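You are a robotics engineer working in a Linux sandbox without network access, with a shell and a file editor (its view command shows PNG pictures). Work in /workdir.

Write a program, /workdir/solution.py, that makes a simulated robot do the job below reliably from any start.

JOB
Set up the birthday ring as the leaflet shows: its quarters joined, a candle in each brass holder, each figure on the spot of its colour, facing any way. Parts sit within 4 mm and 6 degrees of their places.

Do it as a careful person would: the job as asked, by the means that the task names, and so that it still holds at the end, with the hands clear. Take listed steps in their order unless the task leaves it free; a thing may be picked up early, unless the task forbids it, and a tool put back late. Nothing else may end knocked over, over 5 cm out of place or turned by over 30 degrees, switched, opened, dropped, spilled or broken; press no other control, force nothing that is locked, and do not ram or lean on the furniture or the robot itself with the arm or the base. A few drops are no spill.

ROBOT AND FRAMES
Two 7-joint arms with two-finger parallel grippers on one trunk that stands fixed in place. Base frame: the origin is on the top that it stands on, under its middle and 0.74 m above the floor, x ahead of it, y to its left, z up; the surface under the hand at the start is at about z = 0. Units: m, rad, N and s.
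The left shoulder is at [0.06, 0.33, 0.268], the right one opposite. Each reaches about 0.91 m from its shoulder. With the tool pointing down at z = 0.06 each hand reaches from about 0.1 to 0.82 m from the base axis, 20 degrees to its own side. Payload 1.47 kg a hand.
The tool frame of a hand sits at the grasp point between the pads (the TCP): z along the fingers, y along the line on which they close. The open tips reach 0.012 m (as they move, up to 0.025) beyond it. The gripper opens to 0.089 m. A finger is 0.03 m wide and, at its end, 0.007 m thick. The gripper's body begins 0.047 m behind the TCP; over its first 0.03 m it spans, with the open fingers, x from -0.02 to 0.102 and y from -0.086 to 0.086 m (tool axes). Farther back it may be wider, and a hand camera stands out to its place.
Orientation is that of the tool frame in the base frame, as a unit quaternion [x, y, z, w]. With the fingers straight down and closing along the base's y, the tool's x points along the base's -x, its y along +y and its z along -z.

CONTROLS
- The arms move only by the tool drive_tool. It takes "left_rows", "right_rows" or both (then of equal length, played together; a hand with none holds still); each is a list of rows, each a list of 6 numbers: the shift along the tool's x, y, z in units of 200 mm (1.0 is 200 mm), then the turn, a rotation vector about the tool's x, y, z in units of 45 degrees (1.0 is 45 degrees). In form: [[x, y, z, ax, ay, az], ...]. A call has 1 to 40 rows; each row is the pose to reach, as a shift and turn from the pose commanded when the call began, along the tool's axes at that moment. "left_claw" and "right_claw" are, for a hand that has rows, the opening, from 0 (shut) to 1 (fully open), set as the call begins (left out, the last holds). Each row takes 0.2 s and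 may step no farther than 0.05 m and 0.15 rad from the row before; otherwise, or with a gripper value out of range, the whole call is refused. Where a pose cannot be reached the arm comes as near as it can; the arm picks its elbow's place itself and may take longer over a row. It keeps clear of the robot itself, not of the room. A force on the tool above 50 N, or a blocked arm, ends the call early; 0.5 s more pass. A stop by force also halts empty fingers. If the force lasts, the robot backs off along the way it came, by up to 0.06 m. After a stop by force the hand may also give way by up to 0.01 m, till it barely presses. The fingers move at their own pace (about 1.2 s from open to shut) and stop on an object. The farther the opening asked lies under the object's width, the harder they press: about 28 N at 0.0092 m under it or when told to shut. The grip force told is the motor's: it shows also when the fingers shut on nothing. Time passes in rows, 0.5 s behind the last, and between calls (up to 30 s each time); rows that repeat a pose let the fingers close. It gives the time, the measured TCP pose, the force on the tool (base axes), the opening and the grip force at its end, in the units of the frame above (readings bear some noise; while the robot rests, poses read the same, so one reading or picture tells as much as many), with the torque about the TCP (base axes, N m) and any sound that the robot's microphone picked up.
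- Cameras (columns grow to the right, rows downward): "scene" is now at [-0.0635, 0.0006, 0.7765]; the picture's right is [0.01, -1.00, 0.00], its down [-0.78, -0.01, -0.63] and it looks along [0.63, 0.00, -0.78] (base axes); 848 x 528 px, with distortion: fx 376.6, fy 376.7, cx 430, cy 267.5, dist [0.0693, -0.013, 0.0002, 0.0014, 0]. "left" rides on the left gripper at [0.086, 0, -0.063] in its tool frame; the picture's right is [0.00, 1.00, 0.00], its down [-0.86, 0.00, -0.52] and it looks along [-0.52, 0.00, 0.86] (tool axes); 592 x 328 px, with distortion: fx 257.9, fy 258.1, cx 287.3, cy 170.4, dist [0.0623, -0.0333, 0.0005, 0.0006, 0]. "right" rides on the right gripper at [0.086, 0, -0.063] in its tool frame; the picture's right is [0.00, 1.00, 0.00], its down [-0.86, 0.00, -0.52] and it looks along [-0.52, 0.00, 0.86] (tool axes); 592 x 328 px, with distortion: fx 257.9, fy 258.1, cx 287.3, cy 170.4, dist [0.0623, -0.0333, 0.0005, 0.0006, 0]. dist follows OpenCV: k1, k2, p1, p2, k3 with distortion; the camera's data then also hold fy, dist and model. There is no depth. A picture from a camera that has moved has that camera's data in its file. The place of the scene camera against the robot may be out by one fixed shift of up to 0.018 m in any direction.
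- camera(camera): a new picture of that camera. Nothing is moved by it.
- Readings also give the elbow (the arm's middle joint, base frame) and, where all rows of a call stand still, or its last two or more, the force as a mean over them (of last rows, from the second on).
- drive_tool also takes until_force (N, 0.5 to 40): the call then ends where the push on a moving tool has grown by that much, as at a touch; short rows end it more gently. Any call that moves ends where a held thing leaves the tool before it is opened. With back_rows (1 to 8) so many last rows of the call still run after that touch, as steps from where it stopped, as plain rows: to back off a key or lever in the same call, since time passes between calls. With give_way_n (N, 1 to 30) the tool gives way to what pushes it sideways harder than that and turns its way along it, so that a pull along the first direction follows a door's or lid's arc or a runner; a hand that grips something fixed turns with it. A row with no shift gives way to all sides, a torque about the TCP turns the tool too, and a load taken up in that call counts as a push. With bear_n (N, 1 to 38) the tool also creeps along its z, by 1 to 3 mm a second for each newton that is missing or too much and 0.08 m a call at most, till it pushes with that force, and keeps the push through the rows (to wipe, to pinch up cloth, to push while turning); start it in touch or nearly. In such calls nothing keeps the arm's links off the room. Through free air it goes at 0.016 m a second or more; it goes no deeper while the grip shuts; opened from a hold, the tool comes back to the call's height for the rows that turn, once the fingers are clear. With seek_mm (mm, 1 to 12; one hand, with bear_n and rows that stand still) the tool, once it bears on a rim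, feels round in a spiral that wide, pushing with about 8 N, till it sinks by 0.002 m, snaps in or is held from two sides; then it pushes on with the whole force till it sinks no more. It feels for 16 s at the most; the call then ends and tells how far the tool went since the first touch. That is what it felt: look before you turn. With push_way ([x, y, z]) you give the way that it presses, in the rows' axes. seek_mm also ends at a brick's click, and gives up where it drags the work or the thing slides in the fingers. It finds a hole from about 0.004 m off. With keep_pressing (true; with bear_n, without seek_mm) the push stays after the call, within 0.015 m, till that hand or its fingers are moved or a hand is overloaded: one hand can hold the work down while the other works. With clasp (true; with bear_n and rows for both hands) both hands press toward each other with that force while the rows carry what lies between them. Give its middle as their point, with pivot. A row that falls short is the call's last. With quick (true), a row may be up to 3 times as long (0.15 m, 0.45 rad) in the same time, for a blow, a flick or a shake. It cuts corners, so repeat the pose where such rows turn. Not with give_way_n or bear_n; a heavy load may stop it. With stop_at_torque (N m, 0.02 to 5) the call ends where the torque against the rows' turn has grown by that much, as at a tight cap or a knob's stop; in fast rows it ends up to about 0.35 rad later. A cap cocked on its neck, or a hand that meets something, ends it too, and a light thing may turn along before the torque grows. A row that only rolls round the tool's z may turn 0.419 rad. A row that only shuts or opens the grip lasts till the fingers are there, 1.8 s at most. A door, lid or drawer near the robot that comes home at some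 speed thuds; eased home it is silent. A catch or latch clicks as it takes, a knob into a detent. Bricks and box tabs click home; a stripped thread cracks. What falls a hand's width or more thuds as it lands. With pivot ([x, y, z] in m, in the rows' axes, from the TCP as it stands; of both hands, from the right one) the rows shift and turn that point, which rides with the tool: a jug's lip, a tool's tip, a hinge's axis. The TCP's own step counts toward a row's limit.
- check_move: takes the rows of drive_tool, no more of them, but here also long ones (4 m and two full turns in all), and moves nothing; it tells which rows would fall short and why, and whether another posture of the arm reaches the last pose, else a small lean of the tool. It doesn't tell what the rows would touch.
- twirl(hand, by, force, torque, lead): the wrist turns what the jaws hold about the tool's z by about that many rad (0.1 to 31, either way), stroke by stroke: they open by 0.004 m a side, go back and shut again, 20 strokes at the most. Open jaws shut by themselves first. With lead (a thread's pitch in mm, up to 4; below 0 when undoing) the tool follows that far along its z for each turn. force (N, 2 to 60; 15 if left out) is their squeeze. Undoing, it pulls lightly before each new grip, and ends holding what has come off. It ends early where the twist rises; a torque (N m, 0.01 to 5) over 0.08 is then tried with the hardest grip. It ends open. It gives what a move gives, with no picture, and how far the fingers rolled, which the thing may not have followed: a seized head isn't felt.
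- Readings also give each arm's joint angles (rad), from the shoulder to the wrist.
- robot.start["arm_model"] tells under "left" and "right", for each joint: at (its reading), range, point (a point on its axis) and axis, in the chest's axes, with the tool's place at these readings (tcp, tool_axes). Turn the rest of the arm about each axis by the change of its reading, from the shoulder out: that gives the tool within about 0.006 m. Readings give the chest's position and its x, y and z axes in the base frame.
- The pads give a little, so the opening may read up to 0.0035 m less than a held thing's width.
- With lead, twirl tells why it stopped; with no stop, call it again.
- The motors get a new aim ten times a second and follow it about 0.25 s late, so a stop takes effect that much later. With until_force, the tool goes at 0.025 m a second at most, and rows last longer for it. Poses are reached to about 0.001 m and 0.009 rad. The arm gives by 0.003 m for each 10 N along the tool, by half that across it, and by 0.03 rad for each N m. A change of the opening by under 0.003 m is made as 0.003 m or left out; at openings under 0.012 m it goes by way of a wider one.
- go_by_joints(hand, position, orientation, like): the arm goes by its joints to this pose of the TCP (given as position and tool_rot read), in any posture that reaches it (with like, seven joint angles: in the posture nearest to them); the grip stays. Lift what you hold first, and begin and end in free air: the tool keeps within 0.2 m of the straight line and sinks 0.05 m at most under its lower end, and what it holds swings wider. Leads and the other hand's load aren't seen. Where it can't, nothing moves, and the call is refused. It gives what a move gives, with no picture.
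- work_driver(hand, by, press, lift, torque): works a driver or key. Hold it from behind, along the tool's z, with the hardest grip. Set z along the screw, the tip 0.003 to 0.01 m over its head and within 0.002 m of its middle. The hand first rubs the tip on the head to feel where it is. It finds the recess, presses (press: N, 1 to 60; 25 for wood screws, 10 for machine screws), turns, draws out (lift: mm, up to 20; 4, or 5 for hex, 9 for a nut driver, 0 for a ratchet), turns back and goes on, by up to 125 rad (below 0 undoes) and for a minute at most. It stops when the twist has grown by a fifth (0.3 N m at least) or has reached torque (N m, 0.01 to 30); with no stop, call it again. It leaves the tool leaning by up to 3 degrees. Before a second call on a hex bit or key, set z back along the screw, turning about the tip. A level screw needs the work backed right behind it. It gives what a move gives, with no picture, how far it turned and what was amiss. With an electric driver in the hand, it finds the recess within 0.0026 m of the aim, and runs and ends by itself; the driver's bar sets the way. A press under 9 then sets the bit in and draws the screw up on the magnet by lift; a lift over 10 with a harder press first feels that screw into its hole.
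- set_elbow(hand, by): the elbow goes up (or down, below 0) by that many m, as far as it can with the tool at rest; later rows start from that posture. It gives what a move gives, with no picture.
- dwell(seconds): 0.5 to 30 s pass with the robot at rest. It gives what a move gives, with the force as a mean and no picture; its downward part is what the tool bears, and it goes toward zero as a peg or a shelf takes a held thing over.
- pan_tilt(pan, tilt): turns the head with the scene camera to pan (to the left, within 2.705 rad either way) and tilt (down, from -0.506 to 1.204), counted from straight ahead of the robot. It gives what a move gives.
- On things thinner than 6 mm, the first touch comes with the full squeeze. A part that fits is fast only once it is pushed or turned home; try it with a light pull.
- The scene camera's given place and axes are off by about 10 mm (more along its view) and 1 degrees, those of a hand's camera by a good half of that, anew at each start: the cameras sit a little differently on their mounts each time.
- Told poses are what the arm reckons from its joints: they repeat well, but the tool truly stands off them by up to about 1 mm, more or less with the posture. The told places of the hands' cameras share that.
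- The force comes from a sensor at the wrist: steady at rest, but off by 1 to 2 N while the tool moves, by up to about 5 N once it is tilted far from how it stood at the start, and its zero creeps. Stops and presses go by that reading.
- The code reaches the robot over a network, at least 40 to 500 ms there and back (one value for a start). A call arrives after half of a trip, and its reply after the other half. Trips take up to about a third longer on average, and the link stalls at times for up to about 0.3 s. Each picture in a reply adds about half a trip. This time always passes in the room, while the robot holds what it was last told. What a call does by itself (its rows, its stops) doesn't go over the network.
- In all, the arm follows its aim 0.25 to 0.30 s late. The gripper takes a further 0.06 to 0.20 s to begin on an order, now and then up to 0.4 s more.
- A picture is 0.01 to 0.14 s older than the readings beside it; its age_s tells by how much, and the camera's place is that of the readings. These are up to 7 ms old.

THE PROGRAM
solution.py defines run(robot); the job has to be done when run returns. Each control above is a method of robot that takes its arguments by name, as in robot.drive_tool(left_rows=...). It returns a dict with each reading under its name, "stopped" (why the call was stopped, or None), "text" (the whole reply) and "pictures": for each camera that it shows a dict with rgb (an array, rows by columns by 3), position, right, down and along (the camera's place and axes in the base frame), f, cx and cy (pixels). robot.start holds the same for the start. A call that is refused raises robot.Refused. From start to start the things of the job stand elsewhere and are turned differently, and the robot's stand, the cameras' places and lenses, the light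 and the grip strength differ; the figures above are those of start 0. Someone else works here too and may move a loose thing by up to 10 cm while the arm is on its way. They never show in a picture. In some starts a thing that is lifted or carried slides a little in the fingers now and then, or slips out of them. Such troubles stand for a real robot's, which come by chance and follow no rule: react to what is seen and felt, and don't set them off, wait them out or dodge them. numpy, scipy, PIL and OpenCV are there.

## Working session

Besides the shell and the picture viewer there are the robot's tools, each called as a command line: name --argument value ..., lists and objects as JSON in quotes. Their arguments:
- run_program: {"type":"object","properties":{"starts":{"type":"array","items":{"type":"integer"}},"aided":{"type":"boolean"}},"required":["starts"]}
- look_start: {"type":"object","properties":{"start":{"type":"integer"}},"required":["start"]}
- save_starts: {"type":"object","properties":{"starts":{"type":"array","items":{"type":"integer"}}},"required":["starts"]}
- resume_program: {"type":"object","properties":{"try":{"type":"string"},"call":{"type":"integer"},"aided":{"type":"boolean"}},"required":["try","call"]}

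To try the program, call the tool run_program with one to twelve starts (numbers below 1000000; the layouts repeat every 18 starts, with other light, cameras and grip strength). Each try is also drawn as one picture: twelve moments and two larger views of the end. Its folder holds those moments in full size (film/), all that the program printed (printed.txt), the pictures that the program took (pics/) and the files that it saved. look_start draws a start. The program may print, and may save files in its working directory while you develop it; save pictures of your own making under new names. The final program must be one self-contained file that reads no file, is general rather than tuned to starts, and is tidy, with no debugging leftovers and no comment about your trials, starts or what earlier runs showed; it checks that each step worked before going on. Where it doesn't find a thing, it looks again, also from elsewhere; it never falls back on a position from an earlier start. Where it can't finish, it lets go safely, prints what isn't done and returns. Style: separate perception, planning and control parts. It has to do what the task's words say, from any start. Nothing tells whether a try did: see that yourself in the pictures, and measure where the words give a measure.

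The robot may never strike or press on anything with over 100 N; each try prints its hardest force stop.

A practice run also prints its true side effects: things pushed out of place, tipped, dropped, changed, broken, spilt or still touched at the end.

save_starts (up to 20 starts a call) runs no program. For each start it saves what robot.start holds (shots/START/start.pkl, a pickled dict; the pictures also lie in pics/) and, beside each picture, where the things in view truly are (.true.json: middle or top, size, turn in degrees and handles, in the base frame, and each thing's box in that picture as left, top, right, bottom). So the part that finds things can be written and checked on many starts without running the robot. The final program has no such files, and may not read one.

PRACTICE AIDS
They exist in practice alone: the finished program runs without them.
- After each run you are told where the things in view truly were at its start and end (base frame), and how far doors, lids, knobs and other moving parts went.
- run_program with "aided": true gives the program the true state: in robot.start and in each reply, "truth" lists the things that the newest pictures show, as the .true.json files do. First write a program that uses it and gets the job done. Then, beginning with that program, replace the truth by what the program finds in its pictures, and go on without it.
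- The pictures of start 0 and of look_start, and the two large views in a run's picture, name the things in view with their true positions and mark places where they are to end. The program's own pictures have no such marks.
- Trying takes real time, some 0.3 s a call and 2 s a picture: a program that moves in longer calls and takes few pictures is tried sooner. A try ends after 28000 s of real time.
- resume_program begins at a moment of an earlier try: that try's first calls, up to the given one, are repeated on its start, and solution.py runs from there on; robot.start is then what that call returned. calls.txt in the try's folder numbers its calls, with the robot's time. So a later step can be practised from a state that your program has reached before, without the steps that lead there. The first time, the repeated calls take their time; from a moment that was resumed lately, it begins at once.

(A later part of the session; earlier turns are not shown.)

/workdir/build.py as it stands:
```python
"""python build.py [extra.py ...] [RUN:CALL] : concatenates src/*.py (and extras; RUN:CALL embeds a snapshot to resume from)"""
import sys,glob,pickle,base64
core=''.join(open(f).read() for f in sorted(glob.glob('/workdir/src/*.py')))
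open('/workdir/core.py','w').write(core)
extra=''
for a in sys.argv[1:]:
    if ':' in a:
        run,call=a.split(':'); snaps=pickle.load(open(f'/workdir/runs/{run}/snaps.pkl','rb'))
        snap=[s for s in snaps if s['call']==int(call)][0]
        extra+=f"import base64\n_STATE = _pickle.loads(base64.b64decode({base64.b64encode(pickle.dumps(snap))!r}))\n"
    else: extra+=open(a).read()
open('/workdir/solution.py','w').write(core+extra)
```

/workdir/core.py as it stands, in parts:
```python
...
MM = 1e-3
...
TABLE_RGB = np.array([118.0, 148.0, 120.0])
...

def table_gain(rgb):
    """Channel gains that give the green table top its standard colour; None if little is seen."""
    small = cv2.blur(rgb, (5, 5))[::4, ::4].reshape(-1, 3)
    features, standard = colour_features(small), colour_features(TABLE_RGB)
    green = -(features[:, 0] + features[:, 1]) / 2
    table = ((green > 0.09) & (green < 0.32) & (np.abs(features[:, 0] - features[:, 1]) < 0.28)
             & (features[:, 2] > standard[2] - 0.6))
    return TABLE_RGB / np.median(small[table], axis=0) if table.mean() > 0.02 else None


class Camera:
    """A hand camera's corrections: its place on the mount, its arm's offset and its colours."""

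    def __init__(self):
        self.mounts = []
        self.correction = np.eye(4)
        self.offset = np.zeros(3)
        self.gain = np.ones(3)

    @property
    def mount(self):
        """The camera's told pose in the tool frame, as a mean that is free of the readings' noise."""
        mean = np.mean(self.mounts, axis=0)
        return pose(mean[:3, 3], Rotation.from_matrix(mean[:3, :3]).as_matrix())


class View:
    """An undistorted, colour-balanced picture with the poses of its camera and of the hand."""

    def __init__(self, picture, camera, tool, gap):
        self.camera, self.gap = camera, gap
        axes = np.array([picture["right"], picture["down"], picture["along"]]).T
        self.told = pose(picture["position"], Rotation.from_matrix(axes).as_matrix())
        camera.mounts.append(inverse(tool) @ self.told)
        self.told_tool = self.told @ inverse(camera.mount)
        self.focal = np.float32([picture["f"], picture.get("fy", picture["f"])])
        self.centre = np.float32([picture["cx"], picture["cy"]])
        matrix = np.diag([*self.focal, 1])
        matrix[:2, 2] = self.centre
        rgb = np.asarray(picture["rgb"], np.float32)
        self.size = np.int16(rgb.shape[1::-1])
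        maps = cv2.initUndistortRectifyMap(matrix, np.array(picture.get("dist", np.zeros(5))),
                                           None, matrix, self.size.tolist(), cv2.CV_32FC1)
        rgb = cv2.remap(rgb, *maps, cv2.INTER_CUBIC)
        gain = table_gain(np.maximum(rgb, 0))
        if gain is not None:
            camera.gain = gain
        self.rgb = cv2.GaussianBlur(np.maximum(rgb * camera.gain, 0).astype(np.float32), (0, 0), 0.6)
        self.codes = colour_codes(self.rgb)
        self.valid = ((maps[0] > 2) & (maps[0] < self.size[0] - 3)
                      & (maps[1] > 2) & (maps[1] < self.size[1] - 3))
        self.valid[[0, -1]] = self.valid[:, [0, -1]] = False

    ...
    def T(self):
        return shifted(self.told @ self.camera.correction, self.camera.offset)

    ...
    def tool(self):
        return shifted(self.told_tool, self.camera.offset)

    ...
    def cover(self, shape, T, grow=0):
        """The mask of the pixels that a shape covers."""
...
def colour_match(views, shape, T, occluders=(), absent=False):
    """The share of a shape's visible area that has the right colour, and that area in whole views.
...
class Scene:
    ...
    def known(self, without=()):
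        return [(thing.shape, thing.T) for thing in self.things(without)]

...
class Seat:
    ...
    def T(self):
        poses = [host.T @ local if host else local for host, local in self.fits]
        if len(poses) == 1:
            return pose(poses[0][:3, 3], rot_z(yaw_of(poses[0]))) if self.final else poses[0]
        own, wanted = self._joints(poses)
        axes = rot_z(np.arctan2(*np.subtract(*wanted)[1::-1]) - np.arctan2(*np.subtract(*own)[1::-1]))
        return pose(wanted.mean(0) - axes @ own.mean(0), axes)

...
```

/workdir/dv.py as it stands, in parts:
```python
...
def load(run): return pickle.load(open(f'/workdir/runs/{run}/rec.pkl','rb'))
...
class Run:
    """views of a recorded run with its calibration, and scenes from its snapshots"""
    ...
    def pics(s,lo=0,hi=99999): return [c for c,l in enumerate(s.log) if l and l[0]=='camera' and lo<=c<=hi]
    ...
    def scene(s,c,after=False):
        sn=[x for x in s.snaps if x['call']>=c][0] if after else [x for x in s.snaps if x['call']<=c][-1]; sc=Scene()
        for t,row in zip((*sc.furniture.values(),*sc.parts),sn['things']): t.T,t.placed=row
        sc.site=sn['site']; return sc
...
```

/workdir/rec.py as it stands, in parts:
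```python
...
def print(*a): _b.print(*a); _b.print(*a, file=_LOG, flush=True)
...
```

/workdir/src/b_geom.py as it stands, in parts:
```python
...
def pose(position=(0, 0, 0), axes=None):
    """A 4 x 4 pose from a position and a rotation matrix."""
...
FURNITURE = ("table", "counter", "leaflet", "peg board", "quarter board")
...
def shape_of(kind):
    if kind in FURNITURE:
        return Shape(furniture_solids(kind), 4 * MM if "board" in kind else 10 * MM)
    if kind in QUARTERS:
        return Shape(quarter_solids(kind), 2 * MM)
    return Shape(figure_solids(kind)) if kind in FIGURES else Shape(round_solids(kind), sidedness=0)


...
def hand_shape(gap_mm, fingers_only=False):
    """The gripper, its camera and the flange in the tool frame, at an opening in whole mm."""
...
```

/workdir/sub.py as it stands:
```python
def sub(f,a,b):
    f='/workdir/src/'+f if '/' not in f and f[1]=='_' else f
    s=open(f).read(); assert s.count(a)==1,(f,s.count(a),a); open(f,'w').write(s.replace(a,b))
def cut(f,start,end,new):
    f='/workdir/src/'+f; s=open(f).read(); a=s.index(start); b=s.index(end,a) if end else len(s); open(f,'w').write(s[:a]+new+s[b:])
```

```bash
cd /workdir; cat > t39.py <<'E'
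from dv import *
import sys
def data(run):
    R=Run(run); out=[]
    for c in R.pics():
        v=R[c]; sc=R.scene(max(c,R.snaps[0]['call']))
        raw=cv2.imread(R.M[c])[:,:,::-1].astype(np.float32)
        gain=v.camera.gain.copy(); und=v.rgb/gain
        res={}
        cov={}
        things=sc.things()
        masks={t:v.cover(t.shape,t.T,6) for t in things}
        fing=v.cover(hand_shape(round(v.gap/MM),True),v.tool,8)
        held=v.cover(shape_of('candle'),v.tool@pose((0,0,-0.02)),40)
        tab=cv2.erode(v.cover(shape_of('table'),sc.furniture['table'].T).astype(np.uint8),np.ones((9,9),np.uint8))>0
        m=tab&v.valid&~fing&~np.any(list(masks.values()),0)
        pb=sc.furniture['peg board']; b=cv2.erode(v.cover(pb.shape,pb.T).astype(np.uint8),np.ones((15,15),np.uint8))>0
        b&=v.valid&~fing&~np.any([k for t,k in masks.items() if t.kind not in FURNITURE],0)
        out.append(dict(c=c,side=v.side,share=m.mean(),table=np.median(und[m],0) if m.any() else None,bshare=b.mean(),board=np.median(und[b],0) if b.any() else None,mean=raw.mean((0,1)),lin=((raw/255)**2.2).mean((0,1)),gain=gain,sat=(raw.max(2)>250).mean()))
        R.cache.clear()
    return out
for run in sys.argv[1:]: pickle.dump(data(run),open(f'v/wb_{run}.pkl','wb'))
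E
export OMP_NUM_THREADS=1; (python t39.py 024_start85 024_start80 022_start65 & python t39.py 024_start82 024_start79 022_start68; wait); python - <<'E'
import pickle,numpy as np
np.set_printoptions(precision=3,suppress=True,linewidth=200)
for run in '024_start85 024_start80 022_start65 024_start82 024_start79 022_start68'.split():
    D=pickle.load(open(f'/workdir/v/wb_{run}.pkl','rb'))
    for side in ('left','right'):
        d=[x for x in D if x['side']==side and x['share']>0.08]
        t=np.log([x['table'] for x in d]); 
        for key in ('mean','lin'):
            m=np.log([x[key] for x in d]); o=[]
            for f in (lambda a:a[:,0]-a[:,1],lambda a:a[:,2]-a[:,1],lambda a:a.mean(1)):
                A=np.c_[np.ones(len(d)),f(m)]; w=np.ones(len(d))
                for _ in range(5):
                    k=np.linalg.lstsq(A*w[:,None],f(t)*w,rcond=None)[0]; e=f(t)-A@k; w=1/np.sqrt(1+(e/0.02)**2)
                o.append(f'k={k} sd {f(t).std():.3f}->{np.median(abs(e))*1.48:.3f}')
            print(run,side,len(d),key,*o)
E
```

```text
024_start85 left 219 mean k=[-0.334 -0.06 ] sd 0.010->0.012 k=[-0.119 -0.039] sd 0.009->0.011 k=[4.464 0.075] sd 0.101->0.108
024_start85 left 219 lin k=[-0.334 -0.034] sd 0.010->0.011 k=[-0.118 -0.013] sd 0.009->0.011 k=[ 4.822 -0.005] sd 0.101->0.106
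024_start85 right 111 mean k=[-0.198 -0.019] sd 0.028->0.005 k=[-0.169  0.042] sd 0.037->0.012 k=[2.573 0.476] sd 0.086->0.068
024_start85 right 111 lin k=[-0.197 -0.011] sd 0.028->0.005 k=[-0.174  0.008] sd 0.037->0.012 k=[5.16  0.204] sd 0.086->0.066
024_start80 left 98 mean k=[-0.189 -0.035] sd 0.009->0.009 k=[-0.174  0.034] sd 0.018->0.010 k=[1.648 0.662] sd 0.098->0.096
024_start80 left 98 lin k=[-0.188 -0.019] sd 0.009->0.009 k=[-0.179  0.002] sd 0.018->0.010 k=[5.01  0.127] sd 0.098->0.098
024_start80 right 40 mean k=[-0.183 -0.003] sd 0.043->0.008 k=[-0.142  0.121] sd 0.030->0.013 k=[1.118 0.773] sd 0.099->0.072
024_start80 right 40 lin k=[-0.184 -0.016] sd 0.043->0.008 k=[-0.149  0.041] sd 0.030->0.012 k=[5.352 0.357] sd 0.099->0.083
022_start65 left 94 mean k=[-0.23  -0.004] sd 0.008->0.008 k=[-0.128  0.091] sd 0.014->0.012 k=[1.217 0.751] sd 0.103->0.091
022_start65 left 94 lin k=[-0.23  -0.002] sd 0.008->0.008 k=[-0.134  0.027] sd 0.014->0.013 k=[5.278 0.306] sd 0.103->0.105
022_start65 right 33 mean k=[-0.198 -0.022] sd 0.045->0.010 k=[-0.147  0.102] sd 0.069->0.011 k=[1.483 0.693] sd 0.098->0.070
022_start65 right 33 lin k=[-0.198 -0.024] sd 0.045->0.009 k=[-0.147  0.049] sd 0.069->0.011 k=[5.304 0.341] sd 0.098->0.084
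024_start82 left 185 mean k=[-0.197  0.011] sd 0.008->0.009 k=[-0.147  0.11 ] sd 0.013->0.014 k=[1.475 0.701] sd 0.087->0.074
024_start82 left 185 lin k=[-0.197  0.003] sd 0.008->0.009 k=[-0.165  0.003] sd 0.013->0.015 k=[5.137 0.188] sd 0.087->0.082
024_start82 right 61 mean k=[-0.176 -0.032] sd 0.041->0.006 k=[-0.154  0.151] sd 0.074->0.009 k=[0.838 0.83 ] sd 0.110->0.096
024_start82 right 61 lin k=[-0.175 -0.02 ] sd 0.041->0.006 k=[-0.159  0.06 ] sd 0.074->0.013 k=[5.233 0.268] sd 0.110->0.090
024_start79 left 106 mean k=[-0.216 -0.005] sd 0.008->0.008 k=[-0.132  0.108] sd 0.013->0.013 k=[3.903 0.206] sd 0.081->0.080
024_start79 left 106 lin k=[-0.216 -0.005] sd 0.008->0.008 k=[-0.136  0.041] sd 0.013->0.014 k=[5.007 0.073] sd 0.081->0.082
024_start79 right 38 mean k=[-0.209 -0.031] sd 0.030->0.011 k=[-0.152  0.125] sd 0.039->0.010 k=[2.292 0.522] sd 0.079->0.065
024_start79 right 38 lin k=[-0.209 -0.031] sd 0.030->0.009 k=[-0.15   0.066] sd 0.039->0.011 k=[5.078 0.195] sd 0.079->0.075
022_start68 left 93 mean k=[-0.198 -0.027] sd 0.007->0.007 k=[-0.168  0.075] sd 0.011->0.011 k=[4.295 0.127] sd 0.074->0.074
022_start68 left 93 lin k=[-0.197 -0.014] sd 0.007->0.007 k=[-0.172  0.026] sd 0.011->0.011 k=[4.954 0.028] sd 0.074->0.070
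022_start68 right 35 mean k=[-0.194  0.058] sd 0.056->0.013 k=[-0.161  0.129] sd 0.037->0.013 k=[0.928 0.815] sd 0.092->0.041
022_start68 right 35 lin k=[-0.196  0.001] sd 0.056->0.011 k=[-0.162  0.062] sd 0.037->0.013 k=[5.35  0.358] sd 0.092->0.069
```

```bash
cd /workdir; python - <<'E'
import pickle,numpy as np
np.set_printoptions(precision=2,suppress=True,linewidth=200)
for run in '024_start85 024_start82'.split():
    D=pickle.load(open(f'/workdir/v/wb_{run}.pkl','rb'))
    print(run)
    for x in [x for x in D if x['side']=='left'][:16]+[x for x in D if x['side']=='left' and x['share']<0.12][:30]:
        print(x['c'],'mean',x['mean'].round(0),'lin %.3f'%x['lin'].mean(),'sat %.2f'%x['sat'],'| %.2f'%x['share'],None if x['table'] is None else x['table'].round(0),'| %.2f'%x['bshare'],None if x['board'] is None else x['board'].round(0),'gain',x['gain'])
E
```

```text
024_start85
3 mean [129. 149. 145.] lin 0.325 sat 0.00 | 0.18 [104. 145. 128.] | 0.04 [190. 192. 161.] gain [1.15 1.04 0.96]
5 mean [138. 157. 154.] lin 0.374 sat 0.01 | 0.15 [104. 144. 128.] | 0.04 [193. 193. 161.] gain [1.15 1.05 0.96]
35 mean [132. 149. 131.] lin 0.299 sat 0.00 | 0.26 [112. 153. 138.] | 0.12 [205. 208. 174.] gain [1.   0.95 0.88]
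37 mean [121. 146. 132.] lin 0.274 sat 0.01 | 0.40 [108. 150. 134.] | 0.07 [194. 193. 160.] gain [1.09 1.   0.91]
39 mean [126. 156. 146.] lin 0.322 sat 0.00 | 0.49 [123. 167. 152.] | 0.00 [202. 201. 166.] gain [0.97 0.9  0.81]
41 mean [108. 136. 127.] lin 0.241 sat 0.00 | 0.45 [108. 148. 134.] | 0.00 [180. 184. 153.] gain [1.1  1.02 0.92]
44 mean [123. 145. 134.] lin 0.283 sat 0.00 | 0.34 [104. 144. 129.] | 0.08 [180. 181. 151.] gain [1.13 1.03 0.95]
46 mean [119. 145. 137.] lin 0.285 sat 0.00 | 0.35 [113. 155. 140.] | 0.02 [193. 195. 161.] gain [1.06 0.98 0.88]
48 mean [114. 141. 132.] lin 0.258 sat 0.00 | 0.42 [113. 153. 139.] | 0.03 [201. 203. 167.] gain [1.07 0.99 0.89]
50 mean [134. 155. 140.] lin 0.333 sat 0.00 | 0.28 [117. 160. 144.] | 0.10 [213. 216. 180.] gain [0.99 0.93 0.84]
52 mean [128. 144. 127.] lin 0.270 sat 0.00 | 0.27 [117. 161. 144.] | 0.10 [208. 210. 175.] gain [1.   0.92 0.84]
54 mean [129. 148. 128.] lin 0.282 sat 0.00 | 0.33 [120. 165. 149.] | 0.10 [204. 207. 173.] gain [0.97 0.89 0.81]
56 mean [130. 149. 135.] lin 0.291 sat 0.00 | 0.23 [118. 163. 147.] | 0.11 [201. 203. 169.] gain [0.99 0.91 0.82]
58 mean [115. 124. 109.] lin 0.208 sat 0.00 | 0.13 [100. 139. 124.] | 0.13 [182. 183. 151.] gain [1.09 1.02 0.95]
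60 mean [126. 142. 128.] lin 0.287 sat 0.00 | 0.23 [ 97. 135. 120.] | 0.14 [210. 212. 178.] gain [1.1  1.01 0.93]
62 mean [142. 157. 141.] lin 0.344 sat 0.02 | 0.19 [120. 165. 147.] | 0.15 [214. 217. 185.] gain [0.96 0.89 0.81]
336 mean [144. 149. 123.] lin 0.311 sat 0.00 | 0.09 [ 94. 131. 116.] | 0.46 [193. 196. 163.] gain [0.73 0.92 0.9 ]
340 mean [133. 142. 125.] lin 0.284 sat 0.00 | 0.10 [ 94. 132. 116.] | 0.27 [201. 204. 170.] gain [0.91 0.94 0.92]
342 mean [135. 143. 127.] lin 0.294 sat 0.00 | 0.08 [101. 140. 124.] | 0.26 [195. 197. 164.] gain [0.96 1.   0.93]
344 mean [128. 139. 119.] lin 0.272 sat 0.00 | 0.11 [ 95. 133. 117.] | 0.27 [201. 204. 168.] gain [0.95 0.95 0.9 ]
357 mean [133. 145. 124.] lin 0.298 sat 0.00 | 0.11 [100. 139. 122.] | 0.27 [209. 213. 176.] gain [0.91 0.91 0.86]
359 mean [141. 149. 132.] lin 0.320 sat 0.00 | 0.08 [105. 145. 129.] | 0.26 [202. 205. 171.] gain [0.92 0.96 0.9 ]
361 mean [140. 151. 132.] lin 0.321 sat 0.00 | 0.10 [100. 140. 124.] | 0.27 [212. 215. 180.] gain [0.87 0.9  0.88]
364 mean [135. 148. 135.] lin 0.313 sat 0.00 | 0.09 [105. 146. 130.] | 0.21 [208. 210. 176.] gain [1.01 0.97 0.91]
366 mean [137. 143. 126.] lin 0.300 sat 0.00 | 0.04 [ 98. 137. 121.] | 0.35 [196. 199. 167.] gain [0.68 0.86 0.86]
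372 mean [138. 150. 128.] lin 0.320 sat 0.00 | 0.11 [103. 143. 126.] | 0.27 [216. 219. 181.] gain [0.88 0.89 0.84]
374 mean [138. 146. 130.] lin 0.308 sat 0.00 | 0.07 [103. 143. 126.] | 0.26 [199. 201. 168.] gain [0.89 0.98 0.91]
376 mean [130. 140. 122.] lin 0.273 sat 0.00 | 0.10 [ 92. 130. 115.] | 0.27 [197. 200. 167.] gain [0.93 0.96 0.94]
415 mean [154. 159. 132.] lin 0.361 sat 0.00 | 0.09 [101. 141. 124.] | 0.47 [206. 210. 174.] gain [0.69 0.87 0.85]
419 mean [133. 143. 125.] lin 0.286 sat 0.00 | 0.10 [ 94. 133. 117.] | 0.27 [202. 204. 170.] gain [0.92 0.95 0.93]
421 mean [146. 155. 138.] lin 0.350 sat 0.00 | 0.08 [109. 151. 134.] | 0.26 [211. 214. 178.] gain [0.82 0.92 0.86]
423 mean [128. 140. 119.] lin 0.274 sat 0.00 | 0.11 [ 95. 133. 118.] | 0.27 [201. 205. 169.] gain [0.94 0.95 0.9 ]
468 mean [128. 140. 119.] lin 0.273 sat 0.00 | 0.11 [ 96. 134. 118.] | 0.27 [202. 205. 169.] gain [0.94 0.95 0.9 ]
470 mean [151. 160. 143.] lin 0.376 sat 0.01 | 0.07 [113. 156. 139.] | 0.26 [218. 221. 184.] gain [0.82 0.89 0.83]
472 mean [140. 150. 131.] lin 0.318 sat 0.00 | 0.10 [100. 140. 123.] | 0.27 [212. 215. 180.] gain [0.87 0.91 0.88]
567 mean [129. 141. 128.] lin 0.283 sat 0.00 | 0.10 [ 99. 139. 122.] | 0.17 [203. 205. 171.] gain [1.12 1.03 0.95]
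581 mean [133. 146. 132.] lin 0.302 sat 0.00 | 0.10 [103. 144. 127.] | 0.16 [198. 199. 167.] gain [1.12 1.02 0.95]
638 mean [147. 151. 126.] lin 0.323 sat 0.00 | 0.07 [101. 141. 124.] | 0.44 [197. 198. 163.] gain [0.7  0.88 0.86]
642 mean [154. 158. 132.] lin 0.358 sat 0.00 | 0.04 [104. 145. 128.] | 0.50 [198. 201. 167.] gain [0.68 0.85 0.85]
677 mean [130. 141. 124.] lin 0.276 sat 0.00 | 0.08 [ 89. 126. 111.] | 0.28 [201. 205. 172.] gain [0.81 0.89 0.84]
679 mean [143. 156. 142.] lin 0.351 sat 0.00 | 0.08 [107. 148. 132.] | 0.19 [209. 213. 178.] gain [0.95 0.95 0.88]
791 mean [136. 145. 128.] lin 0.291 sat 0.00 | 0.04 [109. 150. 134.] | 0.28 [196. 199. 166.] gain [0.65 0.81 0.81]
795 mean [139. 153. 142.] lin 0.336 sat 0.00 | 0.08 [ 95. 133. 118.] | 0.19 [215. 221. 186.] gain [0.93 0.91 0.85]
799 mean [161. 179. 168.] lin 0.467 sat 0.02 | 0.08 [111. 153. 136.] | 0.20 [218. 223. 186.] gain [0.81 0.81 0.76]
809 mean [138. 148. 134.] lin 0.308 sat 0.00 | 0.06 [125. 169. 154.] | 0.16 [212. 218. 183.] gain [0.67 0.82 0.74]
821 mean [143. 159. 149.] lin 0.360 sat 0.00 | 0.08 [ 98. 136. 121.] | 0.20 [194. 198. 165.] gain [0.83 0.91 0.84]
024_start82
6 mean [141. 148. 136.] lin 0.332 sat 0.00 | 0.25 [121. 148. 125.] | 0.04 [228. 207. 165.] gain [1.   1.03 0.99]
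8 mean [148. 151. 138.] lin 0.353 sat 0.00 | 0.23 [117. 143. 120.] | 0.04 [215. 195. 155.] gain [1.03 1.06 1.02]
37 mean [149. 152. 128.] lin 0.335 sat 0.05 | 0.28 [135. 163. 139.] | 0.11 [247. 226. 179.] gain [0.92 0.96 0.92]
39 mean [126. 139. 119.] lin 0.254 sat 0.00 | 0.48 [124. 152. 128.] | 0.00 [111. 104.  73.] gain [0.98 1.   0.97]
41 mean [126. 136. 118.] lin 0.253 sat 0.00 | 0.45 [125. 152. 130.] | 0.00 None gain [0.96 0.99 0.95]
43 mean [117. 131. 114.] lin 0.227 sat 0.00 | 0.49 [126. 152. 131.] | 0.00 None gain [0.98 1.01 0.96]
46 mean [131. 144. 128.] lin 0.286 sat 0.01 | 0.41 [124. 151. 128.] | 0.01 [187. 165. 123.] gain [0.98 1.01 0.97]
49 mean [118. 131. 118.] lin 0.235 sat 0.00 | 0.41 [122. 148. 127.] | 0.01 [203. 183. 142.] gain [1.02 1.05 1.  ]
51 mean [128. 142. 125.] lin 0.274 sat 0.00 | 0.43 [129. 156. 133.] | 0.01 [225. 203. 158.] gain [0.95 0.98 0.94]
53 mean [134. 139. 118.] lin 0.272 sat 0.00 | 0.32 [120. 146. 123.] | 0.10 [220. 201. 160.] gain [1.01 1.04 1.  ]
55 mean [130. 129. 108.] lin 0.230 sat 0.00 | 0.24 [117. 142. 120.] | 0.11 [208. 189. 149.] gain [1.03 1.07 1.02]
57 mean [133. 140. 115.] lin 0.260 sat 0.00 | 0.41 [128. 155. 133.] | 0.09 [220. 200. 157.] gain [0.93 0.96 0.91]
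59 mean [144. 146. 126.] lin 0.300 sat 0.00 | 0.25 [132. 160. 137.] | 0.12 [223. 202. 159.] gain [0.9  0.93 0.89]
61 mean [139. 134. 110.] lin 0.260 sat 0.00 | 0.15 [122. 149. 126.] | 0.13 [217. 197. 155.] gain [0.98 1.02 0.98]
63 mean [125. 128. 106.] lin 0.230 sat 0.00 | 0.30 [105. 130. 109.] | 0.14 [206. 188. 149.] gain [1.12 1.14 1.11]
65 mean [143. 143. 120.] lin 0.291 sat 0.00 | 0.22 [131. 159. 134.] | 0.16 [220. 199. 159.] gain [0.91 0.94 0.9 ]
168 mean [138. 128.  99.] lin 0.247 sat 0.00 | 0.06 [ 98. 120. 100.] | 0.32 [196. 177. 140.] gain [1.32 1.34 1.31]
172 mean [159. 144. 110.] lin 0.323 sat 0.03 | 0.03 [103. 128. 106.] | 0.39 [211. 191. 151.] gain [1.2  1.23 1.2 ]
188 mean [145. 137. 114.] lin 0.280 sat 0.02 | 0.00 [157. 191. 164.] | 0.15 [198. 179. 142.] gain [0.99 1.06 1.06]
190 mean [136. 127. 108.] lin 0.256 sat 0.03 | 0.00 None | 0.33 [168. 150. 116.] gain [1.07 1.18 1.16]
195 mean [144. 136. 113.] lin 0.281 sat 0.03 | 0.04 [104. 127. 107.] | 0.20 [225. 204. 163.] gain [1.22 1.24 1.21]
197 mean [151. 144. 122.] lin 0.309 sat 0.00 | 0.05 [119. 146. 123.] | 0.17 [221. 201. 159.] gain [1.02 1.05 1.02]
199 mean [148. 146. 128.] lin 0.319 sat 0.00 | 0.11 [131. 159. 136.] | 0.09 [216. 196. 155.] gain [0.94 0.98 0.94]
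207 mean [133. 126. 105.] lin 0.234 sat 0.00 | 0.00 [145. 176. 151.] | 0.14 [183. 166. 130.] gain [1.09 1.19 1.2 ]
209 mean [136. 127. 108.] lin 0.254 sat 0.03 | 0.00 None | 0.33 [166. 149. 114.] gain [1.09 1.19 1.2 ]
214 mean [141. 133. 110.] lin 0.268 sat 0.01 | 0.04 [ 99. 122. 101.] | 0.20 [219. 199. 158.] gain [1.25 1.26 1.24]
216 mean [160. 153. 130.] lin 0.352 sat 0.00 | 0.06 [127. 156. 131.] | 0.17 [234. 214. 169.] gain [0.96 0.99 0.96]
219 mean [167. 165. 143.] lin 0.425 sat 0.00 | 0.11 [121. 149. 125.] | 0.22 [231. 210. 166.] gain [1.03 1.06 1.03]
227 mean [149. 141. 118.] lin 0.298 sat 0.02 | 0.00 [164. 199. 171.] | 0.13 [204. 185. 146.] gain [0.93 1.02 1.05]
229 mean [137. 128. 109.] lin 0.258 sat 0.03 | 0.00 None | 0.33 [165. 147. 113.] gain [0.93 1.02 1.05]
234 mean [138. 130. 108.] lin 0.255 sat 0.00 | 0.04 [ 96. 119.  99.] | 0.20 [213. 194. 154.] gain [1.28 1.3  1.27]
236 mean [150. 143. 122.] lin 0.307 sat 0.00 | 0.06 [120. 147. 124.] | 0.18 [221. 201. 159.] gain [1.02 1.05 1.02]
247 mean [150. 143. 119.] lin 0.305 sat 0.03 | 0.00 [164. 199. 172.] | 0.12 [206. 186. 147.] gain [0.89 0.98 0.97]
249 mean [135. 126. 107.] lin 0.248 sat 0.02 | 0.00 None | 0.33 [162. 144. 111.] gain [0.89 0.98 0.97]
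254 mean [151. 143. 119.] lin 0.315 sat 0.08 | 0.04 [107. 132. 110.] | 0.20 [235. 213. 170.] gain [1.15 1.17 1.14]
256 mean [156. 149. 126.] lin 0.333 sat 0.00 | 0.06 [124. 152. 128.] | 0.17 [229. 209. 165.] gain [0.98 1.01 0.98]
267 mean [135. 128. 107.] lin 0.242 sat 0.00 | 0.00 [148. 180. 155.] | 0.12 [185. 167. 132.] gain [1.07 1.18 1.19]
269 mean [140. 131. 112.] lin 0.272 sat 0.04 | 0.00 None | 0.33 [169. 151. 116.] gain [1.07 1.18 1.19]
273 mean [147. 136. 112.] lin 0.285 sat 0.03 | 0.00 None | 0.52 [170. 154. 120.] gain [1.07 1.18 1.19]
446 mean [144. 135. 110.] lin 0.269 sat 0.00 | 0.11 [108. 132. 111.] | 0.18 [211. 191. 151.] gain [1.09 1.13 1.09]
448 mean [130. 124. 106.] lin 0.223 sat 0.00 | 0.07 [107. 130. 110.] | 0.11 [183. 166. 131.] gain [1.19 1.24 1.22]
452 mean [123. 117. 101.] lin 0.201 sat 0.00 | 0.08 [100. 123. 103.] | 0.09 [172. 154. 119.] gain [1.23 1.28 1.24]
484 mean [160. 148. 116.] lin 0.339 sat 0.04 | 0.08 [109. 135. 112.] | 0.40 [217. 197. 157.] gain [1.12 1.13 1.11]
488 mean [171. 155. 120.] lin 0.377 sat 0.09 | 0.05 [111. 137. 113.] | 0.48 [218. 197. 157.] gain [1.11 1.13 1.11]
522 mean [135. 127. 111.] lin 0.238 sat 0.00 | 0.03 [129. 156. 135.] | 0.11 [204. 184. 144.] gain [0.99 1.03 0.99]
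524 mean [160. 151. 128.] lin 0.342 sat 0.00 | 0.07 [135. 165. 141.] | 0.20 [231. 210. 166.] gain [0.92 0.95 0.91]
```

```bash
cd /workdir; cat > t40.py <<'E'
from dv import *
import os
def cast(rgb):
    logs=np.log((cv2.blur(rgb,(5,5))[::4,::4].reshape(-1,3)+1)/TABLE_RGB)
    tints=logs[:,::2]-logs[:,1:2]
    pale=tints[(np.abs(tints)<0.24).all(1)&(logs[:,1]>-0.6)]
    if len(pale)>0.05*len(tints):
        return np.median(pale[pale[:,0]<np.percentile(pale[:,0],10)+0.08],axis=0)
    return np.full(2,np.nan)
A=[]
for d in sorted(glob.glob('runs/*_start*')):
    for h in ('left','right'):
        fs=sorted(glob.glob(f'{d}/pics/*_{h}.png'))[1:16]
        if len(fs)<10: continue
        C=np.array([cast(cv2.imread(f)[:,:,::-1].astype(np.float32)) for f in fs]); m=np.nanmedian(C,0); A.append(m)
        e=np.abs(C-m).max(1)
        if np.nanmax(e)>0.025 or np.isnan(e).any() or np.abs(m).max()>0.08: print(os.path.basename(d),h,m.round(3),'dev',e.round(2))
A=np.array(A); print(len(A),A.mean(0),A.std(0),A.min(0),A.max(0))
E
python t40.py
```

```text
007_start6 right [0.083 0.014] dev [0.01 0.01 0.01 0.01 0.   0.   0.01 0.   0.   0.   0.   0.  ]
007_start8 left [0.012 0.081] dev [0.01 0.   0.   0.01 0.   0.   0.   0.01 0.   0.01 0.   0.   0.01 0.  ]
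008_start10 right [ 0.039 -0.163] dev [0.01 0.01 0.   0.   0.01 0.   0.   0.   0.01 0.01 0.   0.  ]
011_start14 right [0.064 0.001] dev [0.   0.01 0.01 0.01 0.   0.   0.   0.   0.   0.01 0.   0.   0.01  nan 0.01]
011_start17 right [0.055 0.021] dev [0.   0.   0.01 0.01 0.   0.01 0.   0.   0.01 0.01 0.   0.   0.01  nan 0.01]
013_start19 right [0.051 0.037] dev [0.   0.01 0.   0.   0.   0.   0.01 0.   0.   0.   0.   0.   0.01 0.26 0.01]
013_start22 right [0.051 0.036] dev [0.   0.   0.   0.01 0.   0.   0.   0.   0.01 0.01 0.   0.   0.01  nan 0.01]
013_start23 right [0.065 0.027] dev [0.   0.01 0.   0.01 0.   0.   0.   0.   0.01 0.01 0.   0.   0.01  nan 0.01]
013_start31 left [-0.024  0.083] dev [0.01 0.   0.   0.01 0.01 0.   0.01 0.01 0.   0.   0.01 0.   0.   0.01 0.  ]
013_start31 right [0.005 0.067] dev [0.   0.01 0.   0.01 0.   0.   0.   0.01 0.   0.01 0.   0.   0.01  nan 0.  ]
014_start25 right [0.063 0.017] dev [0.   0.   0.   0.01 0.   0.   0.   0.   0.01 0.01 0.   0.   0.01  nan 0.01]
014_start27 right [0.027 0.046] dev [0.   0.01 0.01 0.01 0.   0.   0.01 0.   0.01 0.   0.01 0.   0.    nan 0.01]
014_start30 right [0.026 0.059] dev [0.   0.   0.   0.   0.   0.   0.   0.   0.   0.   0.   0.01 0.   0.12 0.2 ]
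019_start54 right [ 0.036 -0.003] dev [0.01 0.01 0.01 0.01 0.   0.   0.   0.   0.01 0.01 0.01 0.01 0.02 0.02  nan]
022_start57 right [0.049 0.051] dev [0.   0.   0.   0.01 0.   0.   0.   0.   0.   0.   0.   0.   0.03 0.01 0.02]
022_start65 right [0.034 0.049] dev [0.   0.01 0.   0.01 0.   0.   0.   0.   0.01 0.   0.   0.   0.01 0.02  nan]
022_start68 right [0.032 0.027] dev [0.   0.01 0.01 0.01 0.   0.01 0.01 0.   0.01 0.01 0.   0.   0.01 0.01  nan]
023_start62 right [0.024 0.027] dev [0.01 0.02 0.03 0.03 0.01 0.01 0.01 0.01 0.01 0.01 0.   0.   0.   0.   0.  ]
024_start70 right [0.044 0.045] dev [0.   0.01 0.   0.01 0.   0.   0.   0.   0.01 0.01 0.01 0.   0.02  nan  nan]
024_start79 right [0.023 0.039] dev [0.   0.   0.   0.01 0.   0.   0.   0.   0.01 0.01 0.   0.   0.01 0.01  nan]
024_start82 right [0.05  0.026] dev [0.   0.   0.   0.01 0.   0.   0.01 0.01 0.01 0.01 0.   0.   0.02 0.01  nan]
024_start85 left [-0.089  0.102] dev [0.01 0.01 0.   0.   0.01 0.01 0.   0.01 0.01 0.   0.   0.01 0.   0.   0.01]
104 [0.0384 0.0377] [0.0223 0.0275] [-0.0888 -0.1635] [0.0835 0.1025]
```

```bash
cd /workdir; cp core.py bak/core_old_wb.py; python - <<'E'
from sub import *
cut('d_view.py','def table_gain(rgb):','class Camera:','')
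sub('d_view.py','''        self.mounts = []
        self.correction''','''        self.mounts, self.casts = [], []
        self.correction''')
sub('d_view.py','''        return pose(mean[:3, 3], Rotation.from_matrix(mean[:3, :3]).as_matrix())

''','''        return pose(mean[:3, 3], Rotation.from_matrix(mean[:3, :3]).as_matrix())

    def balance(self, rgb):
        """Sets the channel gains that give the green table top, the least red of the pale things, its true colour.

        The camera's colour cast stays from picture to picture; its exposure does not.
        """
        small = cv2.blur(rgb, (5, 5))[::4, ::4].reshape(-1, 3) + 1
        logs = np.log(small / TABLE_RGB)
        tints, lit = logs[:, ::2] - logs[:, 1:2], logs[:, 1] > -0.6
        pale = tints[lit & (np.abs(tints) < 0.25).all(1)]
        if len(pale) > 0.05 * len(small):
            self.casts.append(np.median(pale[pale[:, 0] < np.percentile(pale[:, 0], 10) + 0.08], axis=0))
        cast = np.median(self.casts or [(0, 0)], axis=0)
        table = lit & (np.abs(tints - cast) < 0.07).all(1)
        if table.mean() > 0.02:
            self.gain = np.exp(-np.median(logs[table, 1]) - np.insert(cast, 1, 0))

''')
sub('d_view.py','''        rgb = cv2.remap(rgb, *maps, cv2.INTER_CUBIC)
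        gain = table_gain(np.maximum(rgb, 0))
        if gain is not None:
            camera.gain = gain
        self.rgb = cv2.GaussianBlur(np.maximum(rgb * camera.gain, 0).astype(np.float32), (0, 0), 0.6)
''','''        rgb = np.maximum(cv2.remap(rgb, *maps, cv2.INTER_CUBIC), 0)
        camera.balance(rgb)
        self.rgb = cv2.GaussianBlur(np.float32(rgb * camera.gain), (0, 0), 0.6)
''')
E
python build.py rec.py; cat > t41.py <<'E'
"""mean colour match / agreement of the resting parts near the camera, over a run"""
from dv import *
def score(run):
    R=Run(run); out=[]
    for c in R.pics():
        v=R[c]; R.cache.clear()
        if c<R.snaps[0]['call'] or c>R.snaps[-1]['call']: continue
        a,b=R.scene(c),R.scene(c,True)
        for p,q in zip(a.parts,b.parts):
            if p.T is None or q.T is None or np.abs(p.T-q.T)[:3,3].max()>0.003 or np.linalg.norm(p.middle-v.T[:3,3])>0.2: continue
            share,area=colour_match([v],p.shape,p.T,a.known([p]))
            if area>0.5: out.append((c,v.side,p.kind,share,v.camera.gain[1]))
    return out
for run in sys.argv[2:]: pickle.dump(score(run),open(f'v/sc_{sys.argv[1]}_{run}.pkl','wb'))
E
export OMP_NUM_THREADS=1 OPENBLAS_NUM_THREADS=1; mkdir -p /tmp/old; cp dv.py t41.py mont.py pv.py /tmp/old/; cp bak/core_old_wb.py /tmp/old/core.py; RUNS="024_start85 024_start80 022_start65 024_start82 024_start79 022_start68"; (python t41.py new $RUNS & python /tmp/old/t41.py old $RUNS; wait)
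cat > t42.py <<'E'
import pickle,numpy as np,sys
for run in '024_start85 024_start80 022_start65 024_start82 024_start79 022_start68'.split():
    for k in sys.argv[1:]:
        D=pickle.load(open(f'/workdir/v/sc_{k}_{run}.pkl','rb')); s=np.array([d[3] for d in D])
        print(run,k,len(s),'mean %.3f'%s.mean(),'<.42: %d'%(s<0.42).sum(),'<.6: %d'%(s<0.6).sum(),' '.join(f'{kind[:4]}:{np.mean([d[3] for d in D if d[2]==kind]):.2f}' for kind in sorted({d[2] for d in D})))
E
python t42.py old new
```

```text
024_start85 old 228 mean 0.660 <.42: 45 <.6: 57 blue:0.89 boat:0.84 cand:0.58 fish:0.70 four:0.77 gree:0.86 hear:0.61 hold:0.68 hous:0.69 ligh:0.71 red:0.90 star:0.25 tree:0.87 yell:0.52
024_start85 new 228 mean 0.819 <.42: 2 <.6: 13 blue:0.89 boat:0.86 cand:0.84 fish:0.88 four:0.85 gree:0.86 hear:0.88 hold:0.69 hous:0.86 ligh:0.73 red:0.91 star:0.69 tree:0.87 yell:0.61
024_start80 old 129 mean 0.819 <.42: 2 <.6: 7 blue:0.88 boat:0.84 cand:0.85 fish:0.85 four:0.89 gree:0.88 hear:0.81 hold:0.77 hous:0.88 ligh:0.75 red:0.90 star:0.78 tree:0.87 yell:0.61
024_start80 new 129 mean 0.814 <.42: 2 <.6: 4 blue:0.88 boat:0.83 cand:0.82 fish:0.85 four:0.90 gree:0.89 hear:0.81 hold:0.76 hous:0.88 ligh:0.74 red:0.90 star:0.80 tree:0.87 yell:0.67
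022_start65 old 126 mean 0.817 <.42: 1 <.6: 2 blue:0.91 boat:0.79 cand:0.84 fish:0.89 four:0.85 gree:0.87 hear:0.84 hold:0.69 hous:0.89 ligh:0.75 red:0.88 star:0.79 tree:0.85 yell:0.74
022_start65 new 126 mean 0.817 <.42: 1 <.6: 3 blue:0.91 boat:0.79 cand:0.84 fish:0.91 four:0.86 gree:0.87 hear:0.83 hold:0.69 hous:0.89 ligh:0.74 red:0.88 star:0.78 tree:0.84 yell:0.74
024_start82 old 185 mean 0.812 <.42: 0 <.6: 7 blue:0.90 boat:0.86 cand:0.83 fish:0.73 four:0.87 gree:0.86 hear:0.88 hold:0.70 hous:0.87 ligh:0.74 red:0.88 star:0.78 tree:0.84 yell:0.74
024_start82 new 185 mean 0.805 <.42: 0 <.6: 2 blue:0.90 boat:0.85 cand:0.82 fish:0.75 four:0.88 gree:0.86 hear:0.89 hold:0.69 hous:0.86 ligh:0.71 red:0.88 star:0.79 tree:0.84 yell:0.76
024_start79 old 120 mean 0.820 <.42: 2 <.6: 6 blue:0.91 boat:0.78 cand:0.81 fish:0.87 four:0.88 gree:0.83 hear:0.89 hold:0.76 hous:0.91 ligh:0.72 red:0.87 star:0.85 tree:0.84 yell:0.73
024_start79 new 120 mean 0.817 <.42: 2 <.6: 7 blue:0.91 boat:0.76 cand:0.81 fish:0.84 four:0.88 gree:0.83 hear:0.89 hold:0.76 hous:0.90 ligh:0.71 red:0.88 star:0.87 tree:0.85 yell:0.76
022_start68 old 118 mean 0.803 <.42: 5 <.6: 8 blue:0.90 boat:0.83 cand:0.83 four:0.87 gree:0.89 hear:0.89 hold:0.73 hous:0.85 ligh:0.64 red:0.88 star:0.76 tree:0.86 yell:0.57
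022_start68 new 118 mean 0.803 <.42: 5 <.6: 8 blue:0.90 boat:0.82 cand:0.83 four:0.87 gree:0.89 hear:0.90 hold:0.73 hous:0.85 ligh:0.64 red:0.88 star:0.76 tree:0.85 yell:0.60
```

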